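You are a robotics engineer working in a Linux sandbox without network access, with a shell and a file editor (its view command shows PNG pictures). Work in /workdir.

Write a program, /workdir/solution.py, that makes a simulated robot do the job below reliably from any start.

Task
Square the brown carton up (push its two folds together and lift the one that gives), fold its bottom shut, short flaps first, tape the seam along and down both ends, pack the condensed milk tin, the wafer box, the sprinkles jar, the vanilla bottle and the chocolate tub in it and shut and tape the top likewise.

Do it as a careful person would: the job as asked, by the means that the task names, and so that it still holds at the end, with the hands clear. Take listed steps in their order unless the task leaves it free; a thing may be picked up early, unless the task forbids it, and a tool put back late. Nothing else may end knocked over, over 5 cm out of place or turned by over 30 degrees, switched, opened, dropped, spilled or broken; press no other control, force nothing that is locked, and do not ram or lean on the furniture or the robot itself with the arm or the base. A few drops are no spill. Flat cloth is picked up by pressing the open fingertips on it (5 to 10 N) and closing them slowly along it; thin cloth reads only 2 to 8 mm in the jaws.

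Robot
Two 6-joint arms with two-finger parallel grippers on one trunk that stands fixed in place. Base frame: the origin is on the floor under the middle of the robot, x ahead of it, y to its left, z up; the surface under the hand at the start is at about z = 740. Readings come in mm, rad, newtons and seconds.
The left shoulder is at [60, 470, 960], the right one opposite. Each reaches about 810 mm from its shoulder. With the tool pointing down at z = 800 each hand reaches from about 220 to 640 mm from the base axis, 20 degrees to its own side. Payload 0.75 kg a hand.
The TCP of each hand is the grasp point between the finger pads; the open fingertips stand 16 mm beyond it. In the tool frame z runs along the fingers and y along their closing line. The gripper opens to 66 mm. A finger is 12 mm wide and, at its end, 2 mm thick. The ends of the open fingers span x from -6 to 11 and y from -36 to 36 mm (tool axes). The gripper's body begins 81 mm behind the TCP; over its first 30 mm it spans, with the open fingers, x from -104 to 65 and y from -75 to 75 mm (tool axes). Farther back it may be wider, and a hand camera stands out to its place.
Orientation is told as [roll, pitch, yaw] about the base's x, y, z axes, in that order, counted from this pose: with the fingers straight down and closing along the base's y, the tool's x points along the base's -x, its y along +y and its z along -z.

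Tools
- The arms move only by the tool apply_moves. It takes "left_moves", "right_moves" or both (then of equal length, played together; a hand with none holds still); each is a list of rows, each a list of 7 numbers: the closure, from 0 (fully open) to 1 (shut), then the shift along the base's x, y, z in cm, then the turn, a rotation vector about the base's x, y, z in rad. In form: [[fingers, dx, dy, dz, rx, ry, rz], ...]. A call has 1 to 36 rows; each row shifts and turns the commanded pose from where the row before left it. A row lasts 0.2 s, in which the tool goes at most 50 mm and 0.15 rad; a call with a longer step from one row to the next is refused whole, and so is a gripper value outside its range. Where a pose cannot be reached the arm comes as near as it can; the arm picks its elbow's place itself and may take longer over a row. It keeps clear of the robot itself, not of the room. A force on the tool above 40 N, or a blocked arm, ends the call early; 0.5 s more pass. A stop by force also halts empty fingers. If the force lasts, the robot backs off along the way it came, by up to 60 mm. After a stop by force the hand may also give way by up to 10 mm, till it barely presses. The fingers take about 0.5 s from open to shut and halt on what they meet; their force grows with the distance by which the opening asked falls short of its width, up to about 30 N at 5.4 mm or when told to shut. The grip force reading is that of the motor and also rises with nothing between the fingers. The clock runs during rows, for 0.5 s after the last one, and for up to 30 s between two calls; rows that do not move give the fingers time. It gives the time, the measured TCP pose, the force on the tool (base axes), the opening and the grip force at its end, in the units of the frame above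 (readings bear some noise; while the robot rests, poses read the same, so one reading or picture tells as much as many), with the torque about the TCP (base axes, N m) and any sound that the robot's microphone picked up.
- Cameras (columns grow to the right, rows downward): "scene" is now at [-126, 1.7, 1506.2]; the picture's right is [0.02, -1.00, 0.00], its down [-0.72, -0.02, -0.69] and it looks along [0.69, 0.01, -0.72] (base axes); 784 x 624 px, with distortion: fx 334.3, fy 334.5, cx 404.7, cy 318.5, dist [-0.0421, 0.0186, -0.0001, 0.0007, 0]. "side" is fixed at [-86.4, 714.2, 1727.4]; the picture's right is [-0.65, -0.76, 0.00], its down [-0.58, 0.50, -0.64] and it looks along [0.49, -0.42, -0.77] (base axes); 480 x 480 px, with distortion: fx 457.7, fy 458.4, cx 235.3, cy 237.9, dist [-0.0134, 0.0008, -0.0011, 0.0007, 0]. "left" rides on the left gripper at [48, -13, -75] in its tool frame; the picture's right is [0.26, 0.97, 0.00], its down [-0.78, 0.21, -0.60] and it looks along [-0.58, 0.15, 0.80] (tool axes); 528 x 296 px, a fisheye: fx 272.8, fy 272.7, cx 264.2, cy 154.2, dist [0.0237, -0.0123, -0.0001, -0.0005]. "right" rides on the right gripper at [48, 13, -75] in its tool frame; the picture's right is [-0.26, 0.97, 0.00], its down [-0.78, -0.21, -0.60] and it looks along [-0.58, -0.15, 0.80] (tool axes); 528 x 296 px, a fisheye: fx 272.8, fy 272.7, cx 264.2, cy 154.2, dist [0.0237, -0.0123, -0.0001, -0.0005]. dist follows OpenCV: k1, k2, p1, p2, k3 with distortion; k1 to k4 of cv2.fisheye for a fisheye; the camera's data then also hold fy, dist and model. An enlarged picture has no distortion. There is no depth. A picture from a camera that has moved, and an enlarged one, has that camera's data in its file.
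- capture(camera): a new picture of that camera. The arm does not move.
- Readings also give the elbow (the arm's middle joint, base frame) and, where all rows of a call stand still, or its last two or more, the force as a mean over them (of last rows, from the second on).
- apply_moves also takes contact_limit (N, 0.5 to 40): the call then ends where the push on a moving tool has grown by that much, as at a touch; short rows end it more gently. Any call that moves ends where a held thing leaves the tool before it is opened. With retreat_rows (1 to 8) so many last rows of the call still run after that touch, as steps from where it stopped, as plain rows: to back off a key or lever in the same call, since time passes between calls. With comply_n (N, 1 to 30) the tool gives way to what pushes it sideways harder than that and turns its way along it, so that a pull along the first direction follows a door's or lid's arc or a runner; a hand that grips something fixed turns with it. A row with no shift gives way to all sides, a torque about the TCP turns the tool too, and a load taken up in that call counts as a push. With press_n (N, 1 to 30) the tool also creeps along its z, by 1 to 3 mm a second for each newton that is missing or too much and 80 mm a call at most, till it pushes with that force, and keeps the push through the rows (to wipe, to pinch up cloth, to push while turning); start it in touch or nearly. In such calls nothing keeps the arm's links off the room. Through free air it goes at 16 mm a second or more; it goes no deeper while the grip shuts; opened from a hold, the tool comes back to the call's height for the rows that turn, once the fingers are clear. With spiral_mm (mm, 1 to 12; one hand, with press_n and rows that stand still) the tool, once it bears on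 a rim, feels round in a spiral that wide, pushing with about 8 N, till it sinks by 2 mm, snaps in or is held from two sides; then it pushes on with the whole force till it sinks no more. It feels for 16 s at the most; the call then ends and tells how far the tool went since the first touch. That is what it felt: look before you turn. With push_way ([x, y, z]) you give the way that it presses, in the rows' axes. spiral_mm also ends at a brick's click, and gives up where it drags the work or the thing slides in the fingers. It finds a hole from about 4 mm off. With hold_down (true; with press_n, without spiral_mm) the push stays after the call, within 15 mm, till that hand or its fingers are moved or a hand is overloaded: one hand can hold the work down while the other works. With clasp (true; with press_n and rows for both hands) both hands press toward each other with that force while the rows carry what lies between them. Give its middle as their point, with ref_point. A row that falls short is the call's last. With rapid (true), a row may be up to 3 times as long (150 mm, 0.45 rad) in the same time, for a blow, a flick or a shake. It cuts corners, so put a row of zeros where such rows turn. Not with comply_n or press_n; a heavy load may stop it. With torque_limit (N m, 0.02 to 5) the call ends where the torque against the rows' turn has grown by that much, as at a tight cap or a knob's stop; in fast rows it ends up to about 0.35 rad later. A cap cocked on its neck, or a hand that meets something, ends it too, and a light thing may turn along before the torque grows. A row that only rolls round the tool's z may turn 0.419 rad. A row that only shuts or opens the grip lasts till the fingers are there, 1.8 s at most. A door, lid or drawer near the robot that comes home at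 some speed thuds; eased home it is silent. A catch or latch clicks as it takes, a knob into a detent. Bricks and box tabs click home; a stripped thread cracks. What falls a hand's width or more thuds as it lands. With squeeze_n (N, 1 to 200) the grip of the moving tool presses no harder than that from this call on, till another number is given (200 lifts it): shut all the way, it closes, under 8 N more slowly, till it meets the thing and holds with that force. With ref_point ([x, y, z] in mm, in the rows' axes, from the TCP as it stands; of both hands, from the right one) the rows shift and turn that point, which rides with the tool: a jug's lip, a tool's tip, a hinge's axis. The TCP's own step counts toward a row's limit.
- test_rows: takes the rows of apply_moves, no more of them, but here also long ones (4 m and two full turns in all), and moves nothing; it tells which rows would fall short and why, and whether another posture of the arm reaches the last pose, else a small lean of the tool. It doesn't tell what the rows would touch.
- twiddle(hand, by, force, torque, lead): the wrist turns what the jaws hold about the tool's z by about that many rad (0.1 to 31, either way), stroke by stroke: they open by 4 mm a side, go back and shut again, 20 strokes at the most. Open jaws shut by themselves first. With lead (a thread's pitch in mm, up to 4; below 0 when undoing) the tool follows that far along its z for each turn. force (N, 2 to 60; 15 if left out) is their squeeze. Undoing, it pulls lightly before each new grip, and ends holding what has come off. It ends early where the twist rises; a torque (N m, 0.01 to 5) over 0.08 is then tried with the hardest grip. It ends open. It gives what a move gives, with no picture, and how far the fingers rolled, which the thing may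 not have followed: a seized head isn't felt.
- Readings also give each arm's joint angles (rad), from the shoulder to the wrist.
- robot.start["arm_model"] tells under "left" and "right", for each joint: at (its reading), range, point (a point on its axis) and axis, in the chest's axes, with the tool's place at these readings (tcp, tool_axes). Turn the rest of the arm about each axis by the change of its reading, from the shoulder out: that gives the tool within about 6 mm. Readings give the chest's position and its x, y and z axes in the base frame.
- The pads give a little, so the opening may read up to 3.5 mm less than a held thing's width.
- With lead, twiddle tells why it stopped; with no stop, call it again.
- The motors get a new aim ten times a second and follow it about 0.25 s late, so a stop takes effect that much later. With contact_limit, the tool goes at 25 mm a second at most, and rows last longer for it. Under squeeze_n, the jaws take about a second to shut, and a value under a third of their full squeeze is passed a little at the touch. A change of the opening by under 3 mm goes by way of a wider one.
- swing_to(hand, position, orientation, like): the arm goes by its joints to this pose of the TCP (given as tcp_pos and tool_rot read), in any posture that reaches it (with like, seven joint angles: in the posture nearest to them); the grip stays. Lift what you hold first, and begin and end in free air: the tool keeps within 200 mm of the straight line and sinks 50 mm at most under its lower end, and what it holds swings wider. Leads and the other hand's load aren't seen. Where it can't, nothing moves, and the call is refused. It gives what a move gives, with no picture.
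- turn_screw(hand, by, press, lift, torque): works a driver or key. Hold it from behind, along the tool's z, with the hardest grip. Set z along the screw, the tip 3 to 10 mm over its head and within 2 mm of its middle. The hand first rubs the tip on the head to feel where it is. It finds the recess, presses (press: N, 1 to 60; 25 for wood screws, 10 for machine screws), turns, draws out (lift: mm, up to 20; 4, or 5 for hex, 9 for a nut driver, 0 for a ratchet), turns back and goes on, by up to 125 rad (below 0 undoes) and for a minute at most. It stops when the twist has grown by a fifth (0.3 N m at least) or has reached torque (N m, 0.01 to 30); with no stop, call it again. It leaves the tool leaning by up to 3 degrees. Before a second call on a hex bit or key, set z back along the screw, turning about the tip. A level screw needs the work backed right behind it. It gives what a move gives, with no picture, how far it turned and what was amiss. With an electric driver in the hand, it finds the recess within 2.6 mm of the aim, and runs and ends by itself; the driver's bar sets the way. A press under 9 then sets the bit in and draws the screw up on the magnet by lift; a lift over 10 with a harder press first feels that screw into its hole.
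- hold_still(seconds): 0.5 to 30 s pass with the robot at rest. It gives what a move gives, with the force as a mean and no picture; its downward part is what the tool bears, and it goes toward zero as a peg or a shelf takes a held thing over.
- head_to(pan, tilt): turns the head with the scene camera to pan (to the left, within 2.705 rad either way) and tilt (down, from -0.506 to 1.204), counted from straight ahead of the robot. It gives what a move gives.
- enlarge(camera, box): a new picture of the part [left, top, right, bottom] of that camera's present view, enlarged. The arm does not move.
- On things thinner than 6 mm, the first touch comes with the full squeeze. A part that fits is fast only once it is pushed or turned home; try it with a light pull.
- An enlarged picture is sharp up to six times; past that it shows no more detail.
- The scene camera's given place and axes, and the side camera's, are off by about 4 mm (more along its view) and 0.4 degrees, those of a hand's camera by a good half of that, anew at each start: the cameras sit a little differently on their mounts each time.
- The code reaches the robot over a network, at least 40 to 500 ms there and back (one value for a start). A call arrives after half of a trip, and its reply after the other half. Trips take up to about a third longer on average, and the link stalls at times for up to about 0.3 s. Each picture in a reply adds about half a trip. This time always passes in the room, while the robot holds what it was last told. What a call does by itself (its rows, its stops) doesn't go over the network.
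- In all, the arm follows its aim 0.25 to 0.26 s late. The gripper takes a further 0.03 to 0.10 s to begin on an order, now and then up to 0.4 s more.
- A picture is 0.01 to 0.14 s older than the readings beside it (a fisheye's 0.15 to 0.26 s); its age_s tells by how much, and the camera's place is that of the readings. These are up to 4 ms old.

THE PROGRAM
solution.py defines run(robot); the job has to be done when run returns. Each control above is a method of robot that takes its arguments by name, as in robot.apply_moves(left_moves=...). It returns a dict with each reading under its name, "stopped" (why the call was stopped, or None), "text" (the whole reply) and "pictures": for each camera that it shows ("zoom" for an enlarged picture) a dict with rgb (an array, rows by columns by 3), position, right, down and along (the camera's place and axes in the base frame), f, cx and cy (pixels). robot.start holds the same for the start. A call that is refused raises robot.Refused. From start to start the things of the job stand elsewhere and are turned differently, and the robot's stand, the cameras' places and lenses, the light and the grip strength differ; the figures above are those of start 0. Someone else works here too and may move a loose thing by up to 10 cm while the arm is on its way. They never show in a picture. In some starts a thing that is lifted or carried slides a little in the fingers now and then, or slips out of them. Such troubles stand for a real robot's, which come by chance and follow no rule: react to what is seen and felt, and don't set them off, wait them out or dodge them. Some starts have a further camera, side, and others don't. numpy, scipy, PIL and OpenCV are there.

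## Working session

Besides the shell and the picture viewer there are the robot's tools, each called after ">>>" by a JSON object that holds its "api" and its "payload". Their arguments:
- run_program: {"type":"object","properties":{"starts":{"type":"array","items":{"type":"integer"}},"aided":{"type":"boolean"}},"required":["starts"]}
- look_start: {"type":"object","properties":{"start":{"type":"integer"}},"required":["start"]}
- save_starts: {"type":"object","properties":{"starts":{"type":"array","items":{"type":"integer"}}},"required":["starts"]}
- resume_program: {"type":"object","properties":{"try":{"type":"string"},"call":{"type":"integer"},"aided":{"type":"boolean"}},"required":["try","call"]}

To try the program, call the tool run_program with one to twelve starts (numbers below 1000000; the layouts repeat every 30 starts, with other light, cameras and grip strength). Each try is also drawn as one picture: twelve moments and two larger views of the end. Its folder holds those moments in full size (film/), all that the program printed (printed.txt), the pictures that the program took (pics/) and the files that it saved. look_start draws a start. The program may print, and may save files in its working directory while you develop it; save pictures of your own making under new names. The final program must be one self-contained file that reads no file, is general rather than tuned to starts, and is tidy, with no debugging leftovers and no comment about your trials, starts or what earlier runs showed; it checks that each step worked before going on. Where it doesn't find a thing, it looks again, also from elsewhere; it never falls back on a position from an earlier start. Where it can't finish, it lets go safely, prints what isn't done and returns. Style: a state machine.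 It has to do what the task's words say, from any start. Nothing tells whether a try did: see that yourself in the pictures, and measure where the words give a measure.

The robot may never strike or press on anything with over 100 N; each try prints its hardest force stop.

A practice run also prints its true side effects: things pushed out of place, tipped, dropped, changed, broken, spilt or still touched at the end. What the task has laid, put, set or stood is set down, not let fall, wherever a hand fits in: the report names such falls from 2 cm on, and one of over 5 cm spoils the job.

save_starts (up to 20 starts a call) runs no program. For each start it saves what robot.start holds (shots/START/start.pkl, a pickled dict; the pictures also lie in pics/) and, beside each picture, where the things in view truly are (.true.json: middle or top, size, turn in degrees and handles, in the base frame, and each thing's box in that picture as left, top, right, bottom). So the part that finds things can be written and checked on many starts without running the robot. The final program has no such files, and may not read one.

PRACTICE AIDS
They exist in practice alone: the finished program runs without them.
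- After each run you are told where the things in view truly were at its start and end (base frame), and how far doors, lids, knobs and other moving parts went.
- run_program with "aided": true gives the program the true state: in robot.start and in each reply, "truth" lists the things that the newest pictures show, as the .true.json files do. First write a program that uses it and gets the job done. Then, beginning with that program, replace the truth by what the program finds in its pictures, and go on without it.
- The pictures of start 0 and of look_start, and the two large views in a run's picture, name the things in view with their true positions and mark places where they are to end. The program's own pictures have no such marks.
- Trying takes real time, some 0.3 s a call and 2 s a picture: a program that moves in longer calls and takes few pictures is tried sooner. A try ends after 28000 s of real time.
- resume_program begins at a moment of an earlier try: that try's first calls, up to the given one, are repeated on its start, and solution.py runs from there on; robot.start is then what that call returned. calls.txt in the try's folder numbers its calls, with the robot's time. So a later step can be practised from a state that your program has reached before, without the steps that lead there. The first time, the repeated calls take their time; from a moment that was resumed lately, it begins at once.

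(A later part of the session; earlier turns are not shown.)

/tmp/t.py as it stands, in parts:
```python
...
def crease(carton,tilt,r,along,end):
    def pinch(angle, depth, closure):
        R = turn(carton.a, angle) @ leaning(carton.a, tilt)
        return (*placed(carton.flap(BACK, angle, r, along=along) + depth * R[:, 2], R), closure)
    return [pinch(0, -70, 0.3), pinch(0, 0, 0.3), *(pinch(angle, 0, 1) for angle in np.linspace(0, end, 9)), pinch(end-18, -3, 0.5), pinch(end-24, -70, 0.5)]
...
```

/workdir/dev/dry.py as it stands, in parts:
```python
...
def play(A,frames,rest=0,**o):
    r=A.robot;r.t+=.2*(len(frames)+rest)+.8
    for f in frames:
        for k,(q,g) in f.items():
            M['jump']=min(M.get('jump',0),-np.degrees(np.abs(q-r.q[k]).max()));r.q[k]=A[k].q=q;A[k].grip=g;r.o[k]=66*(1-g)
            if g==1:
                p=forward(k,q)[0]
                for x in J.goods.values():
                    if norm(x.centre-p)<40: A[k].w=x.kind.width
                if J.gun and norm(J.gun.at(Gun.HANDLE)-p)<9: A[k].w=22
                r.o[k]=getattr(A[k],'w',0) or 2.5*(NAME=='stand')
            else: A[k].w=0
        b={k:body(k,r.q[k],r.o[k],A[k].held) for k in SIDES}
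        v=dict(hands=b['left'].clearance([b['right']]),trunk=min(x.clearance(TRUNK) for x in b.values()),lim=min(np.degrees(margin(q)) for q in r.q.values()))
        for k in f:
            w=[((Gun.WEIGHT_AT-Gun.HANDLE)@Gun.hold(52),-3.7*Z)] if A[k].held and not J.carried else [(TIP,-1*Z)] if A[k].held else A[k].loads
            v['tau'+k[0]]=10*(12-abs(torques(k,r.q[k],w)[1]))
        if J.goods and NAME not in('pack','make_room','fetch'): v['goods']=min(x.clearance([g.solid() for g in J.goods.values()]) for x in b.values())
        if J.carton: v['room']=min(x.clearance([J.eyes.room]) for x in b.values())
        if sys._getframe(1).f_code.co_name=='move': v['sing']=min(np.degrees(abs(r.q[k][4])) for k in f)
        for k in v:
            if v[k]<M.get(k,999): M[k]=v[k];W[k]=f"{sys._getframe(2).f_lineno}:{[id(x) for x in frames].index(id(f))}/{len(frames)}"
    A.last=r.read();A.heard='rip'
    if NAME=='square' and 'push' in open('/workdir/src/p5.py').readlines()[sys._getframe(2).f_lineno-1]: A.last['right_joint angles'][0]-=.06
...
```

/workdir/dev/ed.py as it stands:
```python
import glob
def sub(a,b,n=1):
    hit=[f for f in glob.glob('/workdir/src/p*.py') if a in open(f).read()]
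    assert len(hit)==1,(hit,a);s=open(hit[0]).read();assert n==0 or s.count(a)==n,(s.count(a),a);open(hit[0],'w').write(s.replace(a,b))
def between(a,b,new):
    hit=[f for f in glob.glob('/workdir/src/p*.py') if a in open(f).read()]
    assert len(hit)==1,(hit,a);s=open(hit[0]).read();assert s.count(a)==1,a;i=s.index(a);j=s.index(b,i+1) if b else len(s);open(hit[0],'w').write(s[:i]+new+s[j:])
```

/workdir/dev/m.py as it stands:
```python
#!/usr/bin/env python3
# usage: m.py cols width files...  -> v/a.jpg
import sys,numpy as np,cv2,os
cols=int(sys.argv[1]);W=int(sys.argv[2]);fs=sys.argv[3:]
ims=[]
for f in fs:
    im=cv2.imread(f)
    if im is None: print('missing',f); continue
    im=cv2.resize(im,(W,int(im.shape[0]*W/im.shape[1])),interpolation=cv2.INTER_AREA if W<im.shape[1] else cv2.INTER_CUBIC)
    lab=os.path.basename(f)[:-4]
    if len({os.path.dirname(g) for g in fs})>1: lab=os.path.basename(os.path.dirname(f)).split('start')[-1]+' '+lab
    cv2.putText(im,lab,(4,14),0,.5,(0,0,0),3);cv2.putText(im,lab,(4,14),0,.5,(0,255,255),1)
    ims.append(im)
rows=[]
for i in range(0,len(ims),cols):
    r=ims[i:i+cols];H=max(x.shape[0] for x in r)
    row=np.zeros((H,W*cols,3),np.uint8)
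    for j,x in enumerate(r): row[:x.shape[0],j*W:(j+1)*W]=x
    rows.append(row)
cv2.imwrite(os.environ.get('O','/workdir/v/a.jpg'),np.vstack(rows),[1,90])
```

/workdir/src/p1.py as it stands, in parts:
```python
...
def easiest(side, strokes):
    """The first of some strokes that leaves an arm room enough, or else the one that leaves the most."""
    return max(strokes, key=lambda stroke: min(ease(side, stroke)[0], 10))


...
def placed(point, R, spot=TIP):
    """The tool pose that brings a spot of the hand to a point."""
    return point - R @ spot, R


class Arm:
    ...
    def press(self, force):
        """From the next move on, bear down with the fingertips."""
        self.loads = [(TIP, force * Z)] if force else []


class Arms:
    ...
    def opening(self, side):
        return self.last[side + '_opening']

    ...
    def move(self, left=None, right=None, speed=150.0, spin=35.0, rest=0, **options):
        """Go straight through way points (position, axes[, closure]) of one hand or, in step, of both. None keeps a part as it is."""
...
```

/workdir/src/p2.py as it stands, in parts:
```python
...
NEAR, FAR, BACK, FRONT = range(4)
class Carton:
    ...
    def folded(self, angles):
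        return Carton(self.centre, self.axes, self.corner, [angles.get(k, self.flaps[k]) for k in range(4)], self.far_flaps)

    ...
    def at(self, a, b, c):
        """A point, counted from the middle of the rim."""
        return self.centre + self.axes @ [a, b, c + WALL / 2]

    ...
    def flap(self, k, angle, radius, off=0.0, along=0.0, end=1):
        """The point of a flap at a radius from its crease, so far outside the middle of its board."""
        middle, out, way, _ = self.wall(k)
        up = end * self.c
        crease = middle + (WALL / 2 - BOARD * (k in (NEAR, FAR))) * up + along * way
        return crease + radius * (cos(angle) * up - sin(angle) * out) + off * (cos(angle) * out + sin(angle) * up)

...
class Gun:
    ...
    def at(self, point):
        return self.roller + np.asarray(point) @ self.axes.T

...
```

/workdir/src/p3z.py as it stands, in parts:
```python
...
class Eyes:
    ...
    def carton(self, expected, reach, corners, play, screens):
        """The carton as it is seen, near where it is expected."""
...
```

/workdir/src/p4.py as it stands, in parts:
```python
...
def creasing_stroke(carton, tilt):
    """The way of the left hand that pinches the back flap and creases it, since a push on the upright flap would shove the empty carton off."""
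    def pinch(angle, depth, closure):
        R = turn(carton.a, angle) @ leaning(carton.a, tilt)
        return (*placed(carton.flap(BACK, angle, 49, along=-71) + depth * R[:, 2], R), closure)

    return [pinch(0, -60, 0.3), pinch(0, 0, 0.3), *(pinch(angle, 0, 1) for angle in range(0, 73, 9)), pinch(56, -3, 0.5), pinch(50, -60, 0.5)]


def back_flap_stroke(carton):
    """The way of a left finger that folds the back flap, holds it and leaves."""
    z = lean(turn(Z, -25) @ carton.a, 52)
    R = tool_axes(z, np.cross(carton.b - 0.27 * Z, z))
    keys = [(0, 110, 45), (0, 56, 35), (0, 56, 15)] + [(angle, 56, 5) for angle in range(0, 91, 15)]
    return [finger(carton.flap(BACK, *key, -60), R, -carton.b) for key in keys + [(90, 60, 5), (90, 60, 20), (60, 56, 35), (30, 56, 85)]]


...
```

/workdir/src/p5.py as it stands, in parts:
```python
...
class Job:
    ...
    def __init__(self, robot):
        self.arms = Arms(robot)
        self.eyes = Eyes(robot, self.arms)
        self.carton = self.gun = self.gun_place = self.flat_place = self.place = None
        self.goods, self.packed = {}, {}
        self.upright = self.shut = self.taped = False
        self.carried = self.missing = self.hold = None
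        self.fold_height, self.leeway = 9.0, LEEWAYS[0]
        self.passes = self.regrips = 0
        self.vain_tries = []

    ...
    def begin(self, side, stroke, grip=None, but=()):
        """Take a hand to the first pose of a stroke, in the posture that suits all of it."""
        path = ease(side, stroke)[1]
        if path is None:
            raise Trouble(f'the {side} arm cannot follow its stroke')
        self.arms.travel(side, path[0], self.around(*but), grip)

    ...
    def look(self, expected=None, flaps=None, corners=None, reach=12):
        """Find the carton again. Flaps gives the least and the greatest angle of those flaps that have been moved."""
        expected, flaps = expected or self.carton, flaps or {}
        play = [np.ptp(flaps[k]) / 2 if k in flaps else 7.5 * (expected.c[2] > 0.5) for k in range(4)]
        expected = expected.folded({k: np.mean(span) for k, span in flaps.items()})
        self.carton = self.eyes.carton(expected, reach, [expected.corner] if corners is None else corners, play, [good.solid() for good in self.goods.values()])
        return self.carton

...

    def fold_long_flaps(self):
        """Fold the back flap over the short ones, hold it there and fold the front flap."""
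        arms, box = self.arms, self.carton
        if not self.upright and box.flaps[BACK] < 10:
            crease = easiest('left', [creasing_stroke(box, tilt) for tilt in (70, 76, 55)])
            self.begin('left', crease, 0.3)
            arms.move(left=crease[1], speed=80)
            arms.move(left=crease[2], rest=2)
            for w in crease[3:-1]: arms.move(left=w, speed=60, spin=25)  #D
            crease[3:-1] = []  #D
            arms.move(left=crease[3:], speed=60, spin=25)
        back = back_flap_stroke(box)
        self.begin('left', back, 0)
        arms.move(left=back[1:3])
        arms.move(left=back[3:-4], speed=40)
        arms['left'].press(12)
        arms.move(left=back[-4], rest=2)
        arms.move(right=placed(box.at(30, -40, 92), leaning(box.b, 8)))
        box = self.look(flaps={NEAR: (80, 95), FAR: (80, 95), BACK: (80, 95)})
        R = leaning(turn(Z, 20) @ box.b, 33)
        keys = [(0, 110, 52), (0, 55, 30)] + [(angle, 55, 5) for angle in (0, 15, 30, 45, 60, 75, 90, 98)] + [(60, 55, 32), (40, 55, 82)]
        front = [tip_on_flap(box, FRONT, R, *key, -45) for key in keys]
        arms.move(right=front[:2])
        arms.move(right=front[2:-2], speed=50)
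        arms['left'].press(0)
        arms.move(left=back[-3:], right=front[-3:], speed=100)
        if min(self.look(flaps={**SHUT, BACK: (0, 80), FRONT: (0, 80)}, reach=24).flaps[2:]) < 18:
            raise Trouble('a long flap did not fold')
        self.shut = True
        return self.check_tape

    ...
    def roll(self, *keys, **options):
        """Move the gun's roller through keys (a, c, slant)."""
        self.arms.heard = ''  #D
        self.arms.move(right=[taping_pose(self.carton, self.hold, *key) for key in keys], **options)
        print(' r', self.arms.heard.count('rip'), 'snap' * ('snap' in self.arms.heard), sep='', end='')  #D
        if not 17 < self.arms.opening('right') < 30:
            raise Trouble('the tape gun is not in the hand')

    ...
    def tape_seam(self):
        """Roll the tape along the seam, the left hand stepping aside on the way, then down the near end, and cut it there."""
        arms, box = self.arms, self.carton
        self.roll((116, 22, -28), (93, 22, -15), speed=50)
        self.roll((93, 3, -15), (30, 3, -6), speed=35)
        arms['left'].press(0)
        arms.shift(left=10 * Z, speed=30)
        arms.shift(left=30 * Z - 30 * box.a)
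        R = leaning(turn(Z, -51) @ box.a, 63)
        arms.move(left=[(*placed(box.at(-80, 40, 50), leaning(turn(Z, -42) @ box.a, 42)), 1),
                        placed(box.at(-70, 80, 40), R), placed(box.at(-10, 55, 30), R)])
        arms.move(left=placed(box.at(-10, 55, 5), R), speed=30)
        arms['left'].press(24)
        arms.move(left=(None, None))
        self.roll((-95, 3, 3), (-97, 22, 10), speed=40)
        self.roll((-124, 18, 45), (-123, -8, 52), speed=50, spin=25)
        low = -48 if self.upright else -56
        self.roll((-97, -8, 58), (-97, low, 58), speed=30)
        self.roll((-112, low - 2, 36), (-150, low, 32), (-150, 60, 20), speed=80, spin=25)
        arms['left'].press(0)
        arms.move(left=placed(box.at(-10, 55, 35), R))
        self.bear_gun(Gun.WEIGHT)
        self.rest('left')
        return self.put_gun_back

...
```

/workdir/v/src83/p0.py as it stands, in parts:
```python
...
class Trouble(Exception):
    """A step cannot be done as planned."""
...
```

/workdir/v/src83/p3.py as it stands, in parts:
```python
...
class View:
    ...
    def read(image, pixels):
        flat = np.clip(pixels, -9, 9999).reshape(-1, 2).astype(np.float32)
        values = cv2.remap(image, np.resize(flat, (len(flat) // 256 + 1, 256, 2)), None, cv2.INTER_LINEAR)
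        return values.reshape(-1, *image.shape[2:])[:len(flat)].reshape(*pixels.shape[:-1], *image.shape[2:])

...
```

>>> {"api": "resume_program", "payload": {"try": "086_start125", "call": 125, "aided": true}}

```text
start 125: the program ran to its end; ended at 258 s after 23 calls; force stops 0; side effects: none; picture: runs/087_start125/film.png
truly, at the start (base frame, mm): brown carton middle [410.0, -136.0, 742.0], turned -95.0 degrees; condensed milk tin middle [325.0, 78.0, 773.0], turned 58.0 degrees; brown carton inside top [360.0, -132.0, 818.0], turned -95.0 degrees; wafer box middle [528.0, 45.0, 780.0], turned 49.0 degrees; sprinkles jar middle [619.0, 125.0, 777.0], turned -88.0 degrees; vanilla bottle middle [428.0, 112.0, 781.0], turned -23.0 degrees; chocolate tub middle [539.0, 144.0, 767.0], turned -91.0 degrees; brown carton back bottom flap middle [303.0, -277.0, 751.0], turned to 0.0 degrees (shut 90.0, open 0.0); brown carton back wall middle [397.0, -285.0, 751.0], turned to 178.0 degrees (shut 90.0, open 0.0); brown carton front bottom flap middle [316.0, -128.0, 742.0], turned to 0.0 degrees (shut 90.0, open 0.0); brown carton left bottom flap middle [322.0, -103.0, 748.0], turned to 0.0 degrees (shut 90.0, open 0.0); brown carton left wall middle [412.0, -111.0, 748.0], turned to 2.0 degrees (shut 90.0, open 0.0); brown carton back top flap middle [490.0, -293.0, 751.0], turned to 0.0 degrees (shut 90.0, open 0.0); brown carton front top flap middle [503.0, -144.0, 742.0], turned to 0.0 degrees (shut 90.0, open 0.0); brown carton left top flap middle [501.0, -119.0, 748.0], turned to 0.0 degrees (shut 90.0, open 0.0); yellow pudding basin middle [465.0, 410.0, 776.0], turned -90.0 degrees
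truly, at the end (base frame, mm): brown carton middle [340.0, -219.0, 871.0], turned -46.0 degrees; condensed milk tin middle [291.0, 88.0, 773.0], turned 58.0 degrees; brown carton inside top [395.0, -166.0, 921.0], turned -46.0 degrees; wafer box middle [528.0, 45.0, 780.0], turned 49.0 degrees; sprinkles jar middle [619.0, 125.0, 777.0], turned -88.0 degrees; vanilla bottle middle [428.0, 112.0, 781.0], turned -23.0 degrees; chocolate tub middle [539.0, 144.0, 767.0], turned -91.0 degrees; brown carton front bottom flap middle [359.0, -200.0, 954.0], turned to 45.6 degrees (shut 90.0, open 0.0); brown carton back bottom flap middle [433.0, -138.0, 950.0], turned to 52.3 degrees (shut 90.0, open 0.0); brown carton left bottom flap middle [352.0, -123.0, 924.0], turned to 88.6 degrees (shut 90.0, open 0.0); brown carton back wall middle [455.0, -117.0, 871.0], turned to 92.6 degrees (shut 90.0, open 0.0); brown carton right bottom flap middle [443.0, -213.0, 924.0], turned to 88.8 degrees (shut 90.0, open 0.0); brown carton left wall middle [326.0, -95.0, 871.0], turned to 87.4 degrees (shut 90.0, open 0.0); brown carton right wall middle [468.0, -241.0, 871.0], turned to 87.4 degrees (shut 90.0, open 0.0); brown carton back top flap middle [454.0, -117.0, 778.0], turned to 0.6 degrees (shut 90.0, open 0.0); brown carton front top flap middle [340.0, -218.0, 778.0], turned to 1.4 degrees (shut 90.0, open 0.0)
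truly, parts that move: brown carton back bottom flap turns from 90 (shut) to 0 (open) degrees: 0 at the start, -10.2 to 90.7 on the way, 52.3 at the end; brown carton back wall turns from 90 (shut) to 0 (open) degrees: 178 at the start, 86.5 to 178 on the way, 92.6 at the end; brown carton front bottom flap turns from 90 (shut) to 0 (open) degrees: 0 at the start, -3.9 to 90.3 on the way, 45.6 at the end; brown carton left bottom flap turns from 90 (shut) to 0 (open) degrees: 0 at the start, 0 to 98.1 on the way, 88.6 at the end; brown carton left wall turns from 90 (shut) to 0 (open) degrees: 2 at the start, 2 to 93.5 on the way, 87.4 at the end; brown carton back top flap turns from 90 (shut) to 0 (open) degrees: 0 at the start, -0.6 to 6.6 on the way, 0.6 at the end; brown carton front top flap turns from 90 (shut) to 0 (open) degrees: 0 at the start, -0.2 to 3.2 on the way, 1.4 at the end; brown carton left top flap turns from 90 (shut) to 0 (open) degrees: 0 at the start, -0.8 to 0 on the way, -0.8 at the end
```

```bash
cd /workdir; cat runs/087_start125/log.txt | cut -c1-150 | head -34; dev/pr 87 .
```

```text
222 fold_long_flaps l:e[0 0 -2] o47 C[396 -176 871] y-48 th87 f[97 101 -2 -2]
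224 fold_long_flaps l:e[1 0 0] o47 C[396 -176 871] y-48 th87 f[97 101 -2 -2]
225 fold_long_flaps l:e[1 -1 0] o3 C[396 -176 871] y-48 th87 f[97 101 -1 -2]
226 fold_long_flaps l:e[1 0 0] o3 C[396 -176 871] y-48 th87 f[97 101 7 -2]
228 fold_long_flaps l:e[2 0 1] o3 C[396 -176 871] y-48 th87 f[98 101 14 -2]
229 fold_long_flaps l:e[3 1 2] o3 C[396 -176 871] y-48 th87 f[98 101 22 -2]
230 fold_long_flaps l:e[3 1 3] o3 C[396 -176 871] y-48 th87 f[98 102 31 -2]
231 fold_long_flaps l:e[1 0 2] o3 C[396 -176 871] y-48 th87 f[98 102 40 -2]
232 fold_long_flaps l:e[1 0 2] o3 C[395 -176 871] y-48 th87 f[98 102 50 -2]
233 fold_long_flaps l:e[0 -1 3] o3 C[395 -176 871] y-48 th87 f[98 102 59 -1]
234 fold_long_flaps l:e[0 -1 3] o3 C[396 -176 871] y-48 th87 f[98 102 68 -1]
235 fold_long_flaps l:e[2 0 -1] o33 C[395 -177 871] y-48 th87 f[98 102 40 -1]
237 fold_long_flaps l:e[1 -1 -3] o33 C[391 -173 871] y-46 th88 f[97 103 32 -1]
241 fold_long_flaps l:e[1 -2 -1] o66 C[391 -173 871] y-46 th88 f[98 104 32 -1]
242 fold_long_flaps l:e[1 0 0] o66 C[391 -173 871] y-46 th88 f[98 104 32 -1]
245 fold_long_flaps l:e[4 0 10] o66 C[391 -173 871] y-46 th88 f[98 104 77 -1]
247 fold_long_flaps l:e[1 1 -2] o66 C[391 -173 871] y-46 th88 f[98 104 91 -1]
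248 fold_long_flaps r:e[0 1 -1] o66 C[391 -173 871] y-46 th88 f[90 90 90 -1]
251 fold_long_flaps r:e[0 1 0] o66 C[391 -173 871] y-46 th88 f[90 90 90 -1]
254 fold_long_flaps r:e[0 2 5] o66 C[398 -167 871] y-46 th87 f[90 90 90 90]
257 fold_long_flaps l:e[-1 -1 1] o66 r:e[1 0 -1] o66 C[397 -168 871] y-46 th87 f[89 89 52 46]
== 125
 look1 0.43 [1 0 0 0] [0 0 20 -1] !
0 fold_long_flaps t257 C[397 -168 871] y-46 th87 f[89 89 52 46]
```

```bash
cd /workdir && cat > /tmp/e.py <<'E'
exec(open('/workdir/dev/ed.py').read())
sub("pinch(56, -3, 0.5), pinch(50, -60, 0.5)]","pinch(40, -3, 0.5), pinch(36, -60, 0.5)]")
sub("            for w in crease[3:-1]: arms.move(left=w, speed=60, spin=25)  #D\n            crease[3:-1] = []  #D\n","")
E
python3 /tmp/e.py; dev/pr 86 . 124 | sed -E 's/ (tin|box|jar|bottle|tub)\[[^]]*\]t0//g' | tail -19 | cut -c1-150;  dev/pr 86 . 125 | sed -E 's/ (tin|box|jar|bottle|tub)\[[^]]*\]t0//g' | tail -22 | cut -c1-150; ls runs/086_start124/pics/*.[pj][np]g | tail -20 | xargs -n1 basename | tr '\n' ' '
```

```text
 gun 0.53 [ 0. -0.4 0. ] hold 0.29 [-0.7 3.3 -8.8] 55 gun@[-1 3 -2]47 take_gun t1040 gun@[-1 3 -2]
 hold 0.44 [ -0.1 -2.3 -11.9] 56 gun@[2 -3 -2] r0 r3snap48 tape t1059 C[405 -164 797] y-45 th92 f[90 90 90 90] gun@[2 0 -2]
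 r0 r3 r4 r0 r1 r0snap49 tape_seam t1098 C[405 -165 797] y-45 th93 f[90 90 90 90] gun@[4 -6 -3]
 gun 0.51 [4.1 1.1 1. ]50 put_gun_back t1114 C[405 -165 797] y-45 th93 f[92 88 28 25]
 tape seen 0.02 [47 46 45 37 1] 1.0
51 check_tape t1114 C[405 -165 797] y-45 th93 f[92 88 40 35]
 look47 0.26 [0 1 0 0] [0 0 -58 -53] !
52 centre t1142 C[399 -177 797] y-50 th93 f[90 90 90 90]
 look48 0.28 [1 1 0 0] [0 0 -25 0] !
53 hold_long_flaps t1162 C[399 -178 797] y-50 th93 f[90 90 90 90]
 gun 0.53 [ 0.4 -0.4 -0.2] hold 0.28 [ 1.8 2.8 -8. ] 55 gun@[0 3 -3]54 take_gun t1180 gun@[0 3 -3]
 hold 0.44 [ -0. -3.5 -12. ] 55 gun@[4 -3 -2] r0 r3snap55 tape t1200 C[399 -181 797] y-51 th92 f[90 90 90 90] gun@[4 -1
 r0 r2 r4 r0 r2snap r0snap56 tape_seam t1240 C[399 -181 797] y-51 th92 f[90 90 90 90] gun@[5 -6 -4]
 refused right it found no way there; nothing moved [ 23.9 -6.7 138. -64.3 21.1 -114.5] [ -13.5 -0.3 151.5 -64.5 -18. -125.2]
 gun 0.57 [ 3. -2.2 0. ]57 put_gun_back t1257 C[399 -181 797] y-50 th92 f[85 85 65 88]
 tape seen 0.44 [46 44 48 44 46] 1.0
 tape seen 0.56 [56 55 56 58 57] 1.0
58 check_tape t1265 C[399 -181 797] y-50 th92 f[90 90 90 90]
59 finish t1270 C[399 -180 797] y-51 th93 f[90 90 90 90]
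 look46 0.45 [1 -1 0 0] [0 0 27 2] !
48 fold_long_flaps t962 C[404 -171 797] y-50 th93 f[88 88 41 31]
49 check_tape t962 C[404 -171 797] y-50 th93 f[88 88 41 31]
50 hold_long_flaps t975 C[406 -170 797] y-49 th93 f[90 90 90 90]
 gun 0.41 [ 1.1 0.8 -1.8] hold 0.3 [ 0.5 -0. -4.9] 54 gun@[-1 1 -1]51 take_gun t993 gun@[-1 1 -1]
 hold 0.46 [ 1.3 -0.8 -7.6] 54 gun@[3 -2 1] r0 r3snap52 tape t1012 C[406 -172 797] y-48 th93 f[90 90 90 90] gun@[3 0 1]
 r0 r3 r4 r0 r1 r0snap53 tape_seam t1050 C[406 -173 797] y-48 th93 f[90 90 90 90] gun@[5 -4 -1]
 refused right it found no way there; nothing moved [ 22.1 -5.7 124.8 -94.9 15.2 -83.2] [ -5.7 -13.7 148.4 -97. -14.1 -87.4]
 gun 0.48 [ 2.2 -4.9 -0.2]54 put_gun_back t1066 C[406 -172 797] y-49 th93 f[85 85 30 88]
 tape seen -0.00 [55 54 55 49 0] 1.0
55 check_tape t1066 C[406 -172 797] y-49 th93 f[85 85 40 35]
 look50 0.31 [1 0 0 0] [0 0 -25 0] !
56 hold_long_flaps t1089 C[406 -173 797] y-48 th93 f[90 90 90 90]
 gun 0.45 [ 0. -0.4 0.2] hold 0.3 [ 1.9 2.1 -6.8] 54 gun@[1 2 -2]57 take_gun t1106 gun@[1 2 -2]
 hold 0.47 [ 2.6 -1.4 -9.1] 54 gun@[5 -2 0] r0 r3snap58 tape t1124 C[406 -175 797] y-48 th93 f[90 90 90 90] gun@[5 2 1]
 r0 r3 r4 r0 r1 r0snap59 tape_seam t1162 C[406 -175 797] y-49 th93 f[90 90 90 90] gun@[8 -4 -2]
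 refused right it found no way there; nothing moved [ 22.1 -6.1 125.3 -94.9 15.1 -83.2] [ -5.7 -13.8 148.5 -97. -14.1 -87.4]
 gun 0.46 [ 6.8 -4.1 -0.4]60 put_gun_back t1179 C[406 -176 797] y-48 th93 f[85 85 30 85]
 tape seen 0.54 [55 54 55 55 56] 1.0
 tape seen 0.52 [54 58 57 63 51] 1.0
61 check_tape t1187 C[406 -175 797] y-48 th93 f[90 90 90 90]
62 finish t1191 C[405 -174 797] y-50 th93 f[90 90 90 90]
576_right.png 582_right.png 583_zoom.png 588_left.png 589_zoom.png 614_right.png 615_zoom.png 616_zoom.png 623_zoom.png 631_zoom.png 632_zoom.png 637_right.png 643_right.png 644_zoom.png 649_left.png 650_zoom.png 676_right.png 677_zoom.png 678_zoom.png 683_right.png 
```

```bash
cd /workdir; grep -h 'tape seen' runs/07[4-9]_*/printed.txt runs/086*/printed.txt | awk '$3<0.3' | head -20; grep -h 'tape seen' runs/07[4-9]_*/printed.txt runs/086*/printed.txt | wc -l; python3 dev/m.py 2 600 runs/086_start124/pics/616_zoom.png runs/086_start124/pics/678_zoom.png; grep -n -A22 'def shows_tape' src/p3b.py
```

```text
61:## 12:10 run 077 10/12 (aided, no hook). Added: WOOD white balance, elbow limit CRANK+.36 (stretched arm => false 40 N stops), seek() lookalikes, cants 18, swing adopt on stop. Open: 95 tape unreachable by new limit (make it soft), 97/80/95 back flap hits right hand's bulge in spanning pose.
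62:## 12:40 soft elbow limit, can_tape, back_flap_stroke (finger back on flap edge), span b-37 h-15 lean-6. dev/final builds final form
   tape seen 0.00 [56 56 56 55  0] 1.0
   tape seen -0.00 [60 58 58 49  0] 1.0
   tape seen 0.00 [50 49 49 47  0] 1.0
   tape seen 0.01 [55 55 54 48  1] 1.0
   tape seen -0.01 [0 0 0 0 0] 1.0
   tape seen 0.02 [47 46 45 37  1] 1.0
   tape seen -0.00 [55 54 55 49  0] 1.0
115
310:def shows_tape(sight, line, across):
311-    """Tells whether, all along a line, the colour is warmer than that of the bare board to its sides."""
312-    warmth = {b: sight.view.sample(sight.tones, line + b * across)[0][:, 1:].sum(1) for b in (-45, -8, 8, 45)}
313-    more = (warmth[-8] + warmth[8] - warmth[-45] - warmth[45]) / 2
314-    print('   tape seen', '%.2f' % more.min(), (100 * more[-5:]).astype(int), sight.shows(line).mean().round(2))  #D
315-    return bool((more > 0.2).all())
316-
317-
318-def large(mask, area):
319-    """The parts of a mask that are larger than an area."""
320-    labels = ndimage.label(mask, np.ones((3, 3)))[0]
321-    return mask & (np.bincount(labels.ravel()) > area)[labels]
322-
323-
324-class Room:
325-    """How high everything else on the table stands. Space is free where a camera sees the bare table through it.
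326-
327-    What stands at the back, where no camera looks from behind, is taken to be tall and to lean back like a leaflet."""
328-
329-    CELL, LOW = 6.0, np.array([190.0, -720.0, TABLE + 3])
330-
331-    def __init__(self, sights, flat, known):
332-        cells = np.moveaxis(np.indices((99, 214, 21)), 0, -1) * self.CELL + self.LOW
```

View /workdir/v/a.jpg

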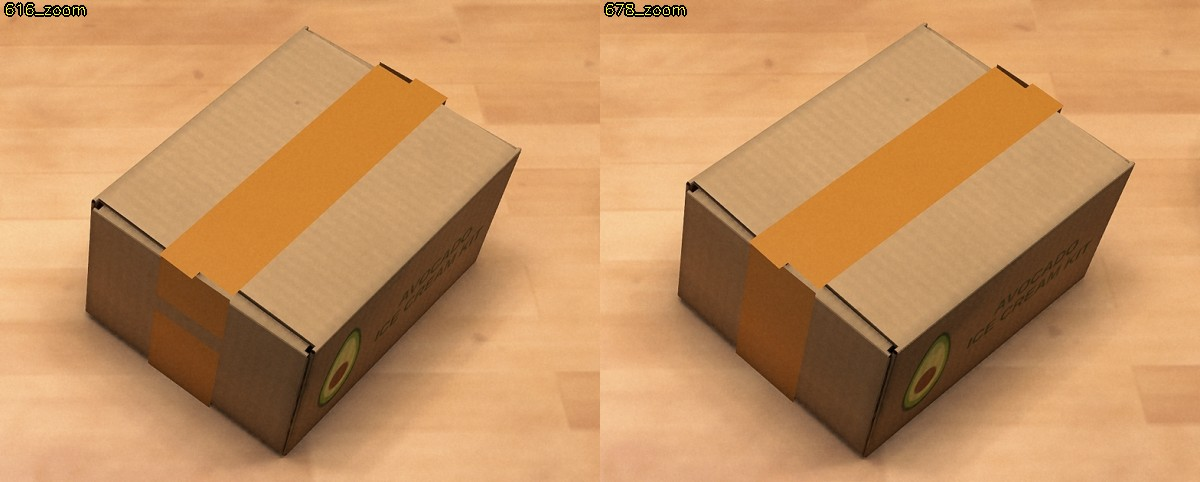

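```bash
cd /workdir && cat > /tmp/e.py <<'E'
exec(open('/workdir/dev/ed.py').read())
between("        low = -48 if self.upright else -56\n","        arms['left'].press(0)\n        arms.move(left=placed(box.at(-10, 55, 35)","""        self.roll((-97, -8, 58), (-97, -40, 58), (-97, -55, 55), speed=30)
        self.roll((-112, -57, 36), (-150, -55, 32), (-150, 60, 20), speed=80, spin=25)
""")
between('    def fold_long_flaps(self):','        back = back_flap_stroke(box)','''    def crease_back_flap(self):
        """Bend the back flap over the short ones between the left fingers, since a push on it would shove the empty carton off."""
        arms, stroke = self.arms, easiest('left', [creasing_stroke(self.carton, tilt) for tilt in (70, 76, 55)])
        self.begin('left', stroke, 0.3)
        arms.move(left=stroke[1], speed=80)
        arms.move(left=stroke[2], rest=2)
        if not 1 < arms.opening('left') < 7:
            raise Trouble('the hand missed the back flap')
        arms.move(left=stroke[3:], speed=60, spin=25)
        self.carton, self.creased = self.carton.folded({BACK: 32}), True
        return self.fold_long_flaps

    def fold_long_flaps(self):
        """Fold the back flap over the short ones, hold it there and fold the front flap."""
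        if not self.creased:
            return self.crease_back_flap
        arms, box = self.arms, self.carton
''')
sub("self.upright = self.shut = self.taped = False","self.creased = self.upright = self.shut = self.taped = False")
sub('''pinches the back flap and creases it, since a push on the upright flap would shove the empty carton off."""''','''pinches the back flap from its near end, bends it over and lets it spring back."""''')
E
grep -c 'crease_back_flap' src/p5.py; python3 /tmp/e.py; grep -n 'pinch(40' src/p4.py | cut -c1-80; python3 dev/dry.py 5 | grep -E 'crease|fold_long|tape_seam|FAIL|^ ?t[0-9]'; python3 dev/dry.py 1 | grep -E 'crease|fold_long|tape_seam|FAIL'
```

```text
0
128:    return [pinch(0, -60, 0.3), pinch(0, 0, 0.3), *(pinch(angle, 0, 1) for a
 fold_long_flaps t162 cpu0 ()
 FAIL crease_back_flap the hand missed the back flap t167 cpu2
 fold_long_flaps t181 cpu0 ()
 FAIL crease_back_flap the hand missed the back flap t186 cpu3
```

```bash
cd /workdir && cat > /tmp/e.py <<'E'
exec(open('/workdir/dev/ed.py').read())
sub("""        if not 1 < arms.opening('left') < 7:
            raise Trouble('the hand missed the back flap')""","""        self.creased = 1 < arms.opening('left') < 7
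        if not self.creased:
            raise Trouble('the hand missed the back flap')""")
sub("        self.carton, self.creased = self.carton.folded({BACK: 32}), True\n","        self.look(flaps={NEAR: (70, 115), FAR: (70, 115), BACK: (20, 45)})\n")
E
python3 /tmp/e.py; sed -i "s/2.5\*(NAME=='stand')/2.5*(NAME in('stand','crease_back_flap'))/" dev/dry.py; (python3 dev/dry.py 5 | grep -E 'crease|fold_long|tape_seam|FAIL|^ ?t[0-9]' > /tmp/o1 &  python3 dev/dry.py 1 | grep -E 'crease|fold_long|tape_seam|FAIL' > /tmp/o2; wait); cat /tmp/o1 /tmp/o2
```

```text
 fold_long_flaps t162 cpu0 ()
 crease_back_flap t174 cpu0 ()
 fold_long_flaps t194 cpu0 ()
 tape_seam t263 cpu0 (hands9@383:3/15)
 fold_long_flaps t632 cpu0 ()
 tape_seam t709 cpu0 (hands9@383:3/15 lim9@414:4/5 taul11@414:4/5)
 t723 cpu10
 fold_long_flaps t181 cpu0 ()
 crease_back_flap t193 cpu0 ()
 fold_long_flaps t213 cpu0 ()
 tape_seam t282 cpu0 (hands9@383:3/15)
 fold_long_flaps t665 cpu0 ()
 tape_seam t741 cpu0 (jump-20@None hands9@383:3/15 lim11@414:4/5 taul12@414:4/5)
```

```bash
cd /workdir && cp -r src v/src88 && dev/mk "SNAP=()"
```

```text
(no output)
```

>>> {"api": "run_program", "payload": {"starts": [132,133,134,135,136,137,138,139,140,141,142,143], "aided": true}}

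```text
start 132: the program ran to its end; ended at 1340 s after 542 calls; force stops 0; side effects: none; picture: runs/088_start132/film.png
truly, at the start (base frame, mm): brown carton middle [441.0, -44.0, 742.0], turned -96.0 degrees; condensed milk tin middle [415.0, 144.0, 773.0], turned 90.0 degrees; brown carton inside top [392.0, -39.0, 818.0], turned -96.0 degrees; wafer box middle [623.0, 77.0, 780.0], turned -114.0 degrees; sprinkles jar middle [680.0, 183.0, 777.0], turned -26.0 degrees; vanilla bottle middle [604.0, -38.0, 781.0], turned 53.0 degrees; chocolate tub middle [605.0, 219.0, 767.0], turned -83.0 degrees; brown carton back bottom flap middle [333.0, -184.0, 751.0], turned to 0.0 degrees (shut 90.0, open 0.0); brown carton back wall middle [427.0, -193.0, 751.0], turned to 178.0 degrees (shut 90.0, open 0.0); brown carton front bottom flap middle [348.0, -35.0, 742.0], turned to 0.0 degrees (shut 90.0, open 0.0); brown carton left bottom flap middle [354.0, -11.0, 748.0], turned to 0.0 degrees (shut 90.0, open 0.0); brown carton left wall middle [444.0, -19.0, 748.0], turned to 2.0 degrees (shut 90.0, open 0.0); yellow pudding basin middle [465.0, 510.0, 776.0], turned -90.0 degrees; brown carton back top flap middle [520.0, -203.0, 751.0], turned to 0.0 degrees (shut 90.0, open 0.0); green tape gun middle [426.0, -376.0, 769.0], turned 14.0 degrees; brown carton front top flap middle [535.0, -53.0, 742.0], turned to 0.0 degrees (shut 90.0, open 0.0)
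truly, at the end (base frame, mm): brown carton middle [461.0, -78.0, 797.0], turned -47.0 degrees; condensed milk tin middle [349.0, -141.0, 780.0], turned -147.0 degrees; brown carton inside top [405.0, -130.0, 748.0], turned -47.0 degrees; wafer box middle [417.0, -182.0, 787.0], turned -149.0 degrees; sprinkles jar middle [459.0, -134.0, 785.0], turned 2.0 degrees; vanilla bottle middle [352.0, -79.0, 788.0], turned -148.0 degrees; chocolate tub middle [402.0, -88.0, 774.0], turned -159.0 degrees; push pop tube middle [319.0, -622.0, 777.0], turned -90.0 degrees; push pop lid middle [311.0, -536.0, 749.0], turned -90.0 degrees; avocado cube middle [332.0, 364.0, 756.0], turned -96.0 degrees; crank paddle middle [460.0, 356.0, 800.0], turned 0.0 degrees; push pop tube middle [401.0, -622.0, 777.0], turned -90.0 degrees; push pop lid middle [398.0, -536.0, 749.0], turned -90.0 degrees; avocado wedge middle [332.0, 306.0, 756.0], turned -84.0 degrees; blue tasting dish middle [332.0, 335.0, 744.0], turned -90.0 degrees; plunger middle [330.0, -741.0, 780.0], turned -90.0 degrees
truly, parts that move: brown carton back bottom flap turns from 90 (shut) to 0 (open) degrees: 0 at the start, -10.8 to 90.6 on the way, 90 at the end; brown carton back wall turns from 90 (shut) to 0 (open) degrees: 178 at the start, 86.1 to 178 on the way, 92.6 at the end; brown carton front bottom flap turns from 90 (shut) to 0 (open) degrees: 0 at the start, -3.4 to 90.5 on the way, 90 at the end; brown carton left bottom flap turns from 90 (shut) to 0 (open) degrees: 0 at the start, 0 to 101.9 on the way, 89.7 at the end; brown carton left wall turns from 90 (shut) to 0 (open) degrees: 2 at the start, 2 to 93.9 on the way, 87.4 at the end; brown carton back top flap turns from 90 (shut) to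 0 (open) degrees: 0 at the start, -60.8 to 90.3 on the way, 90.2 at the end; brown carton front top flap turns from 90 (shut) to 0 (open) degrees: 0 at the start, -59.7 to 90.6 on the way, 90.3 at the end; brown carton left top flap turns from 90 (shut) to 0 (open) degrees: 0 at the start, -62.9 to 100.7 on the way, 90 at the end

start 133: the program ran to its end; ended at 1381 s after 589 calls; force stops 0; side effects: none; picture: runs/088_start133/film.png
truly, at the start (base frame, mm): brown carton middle [475.0, -46.0, 742.0], turned -77.0 degrees; condensed milk tin middle [343.0, 208.0, 773.0], turned 87.0 degrees; brown carton inside top [426.0, -57.0, 818.0], turned -77.0 degrees; wafer box middle [644.0, 111.0, 780.0], turned -169.0 degrees; sprinkles jar middle [451.0, 177.0, 777.0], turned -43.0 degrees; vanilla bottle middle [360.0, 104.0, 781.0], turned -21.0 degrees; chocolate tub middle [547.0, 205.0, 767.0], turned -168.0 degrees; brown carton left bottom flap middle [381.0, -41.0, 748.0], turned to 0.0 degrees (shut 90.0, open 0.0); brown carton front bottom flap middle [383.0, -67.0, 742.0], turned to 0.0 degrees (shut 90.0, open 0.0); brown carton back bottom flap middle [416.0, -213.0, 751.0], turned to 0.0 degrees (shut 90.0, open 0.0); brown carton left wall middle [469.0, -21.0, 748.0], turned to 2.0 degrees (shut 90.0, open 0.0); brown carton back wall middle [508.0, -192.0, 751.0], turned to 178.0 degrees (shut 90.0, open 0.0); avocado wedge middle [332.0, 306.0, 756.0], turned -84.0 degrees; coil spring middle [423.0, 276.0, 762.0], turned -90.0 degrees; brown carton left top flap middle [557.0, -2.0, 748.0], turned to 0.0 degrees (shut 90.0, open 0.0); brown carton front top flap middle [566.0, -25.0, 742.0], turned to 0.0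 degrees (shut 90.0, open 0.0)
truly, at the end (base frame, mm): brown carton middle [451.0, -79.0, 797.0], turned -47.0 degrees; condensed milk tin middle [339.0, -140.0, 780.0], turned -80.0 degrees; brown carton inside top [395.0, -132.0, 748.0], turned -47.0 degrees; wafer box middle [406.0, -186.0, 787.0], turned -148.0 degrees; sprinkles jar middle [450.0, -133.0, 785.0], turned -74.0 degrees; vanilla bottle middle [347.0, -82.0, 788.0], turned 70.0 degrees; chocolate tub middle [392.0, -89.0, 774.0], turned 115.0 degrees; push pop tube middle [319.0, -622.0, 777.0], turned -90.0 degrees; push pop lid middle [311.0, -536.0, 749.0], turned -90.0 degrees; avocado cube middle [332.0, 364.0, 756.0], turned -96.0 degrees; crank paddle middle [460.0, 356.0, 800.0], turned 0.0 degrees; push pop tube middle [401.0, -622.0, 777.0], turned -90.0 degrees; push pop lid middle [398.0, -536.0, 749.0], turned -90.0 degrees; avocado wedge middle [332.0, 306.0, 756.0], turned -84.0 degrees; blue tasting dish middle [332.0, 335.0, 744.0], turned -90.0 degrees; plunger middle [330.0, -741.0, 780.0], turned -90.0 degrees
truly, parts that move: brown carton left bottom flap turns from 90 (shut) to 0 (open) degrees: 0 at the start, 0 to 101.2 on the way, 89.7 at the end; brown carton front bottom flap turns from 90 (shut) to 0 (open) degrees: 0 at the start, -3.5 to 90.4 on the way, 90 at the end; brown carton back bottom flap turns from 90 (shut) to 0 (open) degrees: 0 at the start, -9.4 to 90.6 on the way, 90 at the end; brown carton left wall turns from 90 (shut) to 0 (open) degrees: 2 at the start, 2 to 93.7 on the way, 87.4 at the end; brown carton back wall turns from 90 (shut) to 0 (open) degrees: 178 at the start, 86.3 to 178 on the way, 92.6 at the end; brown carton left top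 flap turns from 90 (shut) to 0 (open) degrees: 0 at the start, -61.7 to 100.3 on the way, 90 at the end; brown carton front top flap turns from 90 (shut) to 0 (open) degrees: 0 at the start, -59.2 to 90.6 on the way, 90.3 at the end; brown carton back top flap turns from 90 (shut) to 0 (open) degrees: 0 at the start, -59.7 to 90.3 on the way, 90.2 at the end

start 134: the program ran to its end; ended at 1404 s after 592 calls; force stops 0; side effects: none; picture: runs/088_start134/film.png
truly, at the start (base frame, mm): brown carton middle [344.0, -76.0, 742.0], turned -87.0 degrees; condensed milk tin middle [370.0, 157.0, 773.0], turned 178.0 degrees; brown carton inside top [295.0, -78.0, 818.0], turned -87.0 degrees; wafer box middle [492.0, 76.0, 780.0], turned 26.0 degrees; sprinkles jar middle [288.0, 73.0, 777.0], turned -99.0 degrees; vanilla bottle middle [539.0, 170.0, 781.0], turned 105.0 degrees; chocolate tub middle [578.0, 96.0, 767.0], turned 157.0 degrees; coil spring middle [373.0, 226.0, 762.0], turned -90.0 degrees; brown carton left bottom flap middle [253.0, -55.0, 748.0], turned to 0.0 degrees (shut 90.0, open 0.0); crank paddle middle [410.0, 306.0, 800.0], turned 0.0 degrees; brown carton front bottom flap middle [251.0, -80.0, 742.0], turned to 0.0 degrees (shut 90.0, open 0.0); avocado wedge middle [282.0, 256.0, 756.0], turned -84.0 degrees; brown carton left wall middle [343.0, -51.0, 748.0], turned to 2.0 degrees (shut 90.0, open 0.0); lock knob middle [427.0, 226.0, 761.0], turned -90.0 degrees; brown carton back bottom flap middle [258.0, -230.0, 751.0], turned to 0.0 degrees (shut 90.0, open 0.0); brown carton back wall middle [352.0, -226.0, 751.0], turned to 178.0 degrees (shut 90.0, open 0.0)
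truly, at the end (base frame, mm): brown carton middle [464.0, -117.0, 797.0], turned -49.0 degrees; condensed milk tin middle [352.0, -174.0, 780.0], turned -116.0 degrees; brown carton inside top [406.0, -168.0, 748.0], turned -49.0 degrees; wafer box middle [412.0, -225.0, 787.0], turned -130.0 degrees; sprinkles jar middle [461.0, -172.0, 785.0], turned 123.0 degrees; vanilla bottle middle [359.0, -117.0, 788.0], turned -48.0 degrees; chocolate tub middle [399.0, -128.0, 774.0], turned -96.0 degrees; push pop lid middle [261.0, -586.0, 749.0], turned -90.0 degrees; crank paddle middle [410.0, 306.0, 800.0], turned 0.0 degrees; yellow pudding basin middle [415.0, 460.0, 776.0], turned -90.0 degrees; push pop lid middle [348.0, -586.0, 749.0], turned -90.0 degrees; avocado cube middle [282.0, 314.0, 756.0], turned -96.0 degrees; push pop tube middle [269.0, -672.0, 777.0], turned -90.0 degrees; push pop tube middle [351.0, -672.0, 777.0], turned -90.0 degrees; green tape gun middle [404.0, -430.0, 769.0], turned 16.0 degrees; blue tasting dish middle [282.0, 285.0, 744.0], turned -90.0 degrees
truly, parts that move: brown carton left bottom flap turns from 90 (shut) to 0 (open) degrees: 0 at the start, 0 to 100.5 on the way, 89.7 at the end; brown carton front bottom flap turns from 90 (shut) to 0 (open) degrees: 0 at the start, -3.5 to 90.4 on the way, 90 at the end; brown carton left wall turns from 90 (shut) to 0 (open) degrees: 2 at the start, 2 to 93.5 on the way, 87.4 at the end; brown carton back bottom flap turns from 90 (shut) to 0 (open) degrees: 0 at the start, -9.8 to 90.6 on the way, 90 at the end; brown carton back wall turns from 90 (shut) to 0 (open) degrees: 178 at the start, 86.5 to 178 on the way, 92.6 at the end; brown carton right bottom flap turns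 from 90 (shut) to 0 (open) degrees: -0 at the start, -0.2 to 101 on the way, 89.7 at the end; brown carton left top flap turns from 90 (shut) to 0 (open) degrees: 0 at the start, -60.9 to 100.6 on the way, 90 at the end; brown carton front top flap turns from 90 (shut) to 0 (open) degrees: 0 at the start, -59.9 to 90.6 on the way, 90.3 at the end

start 135: the program ran to its end; ended at 1054 s after 506 calls; force stops 0; side effects: none; picture: runs/088_start135/film.png
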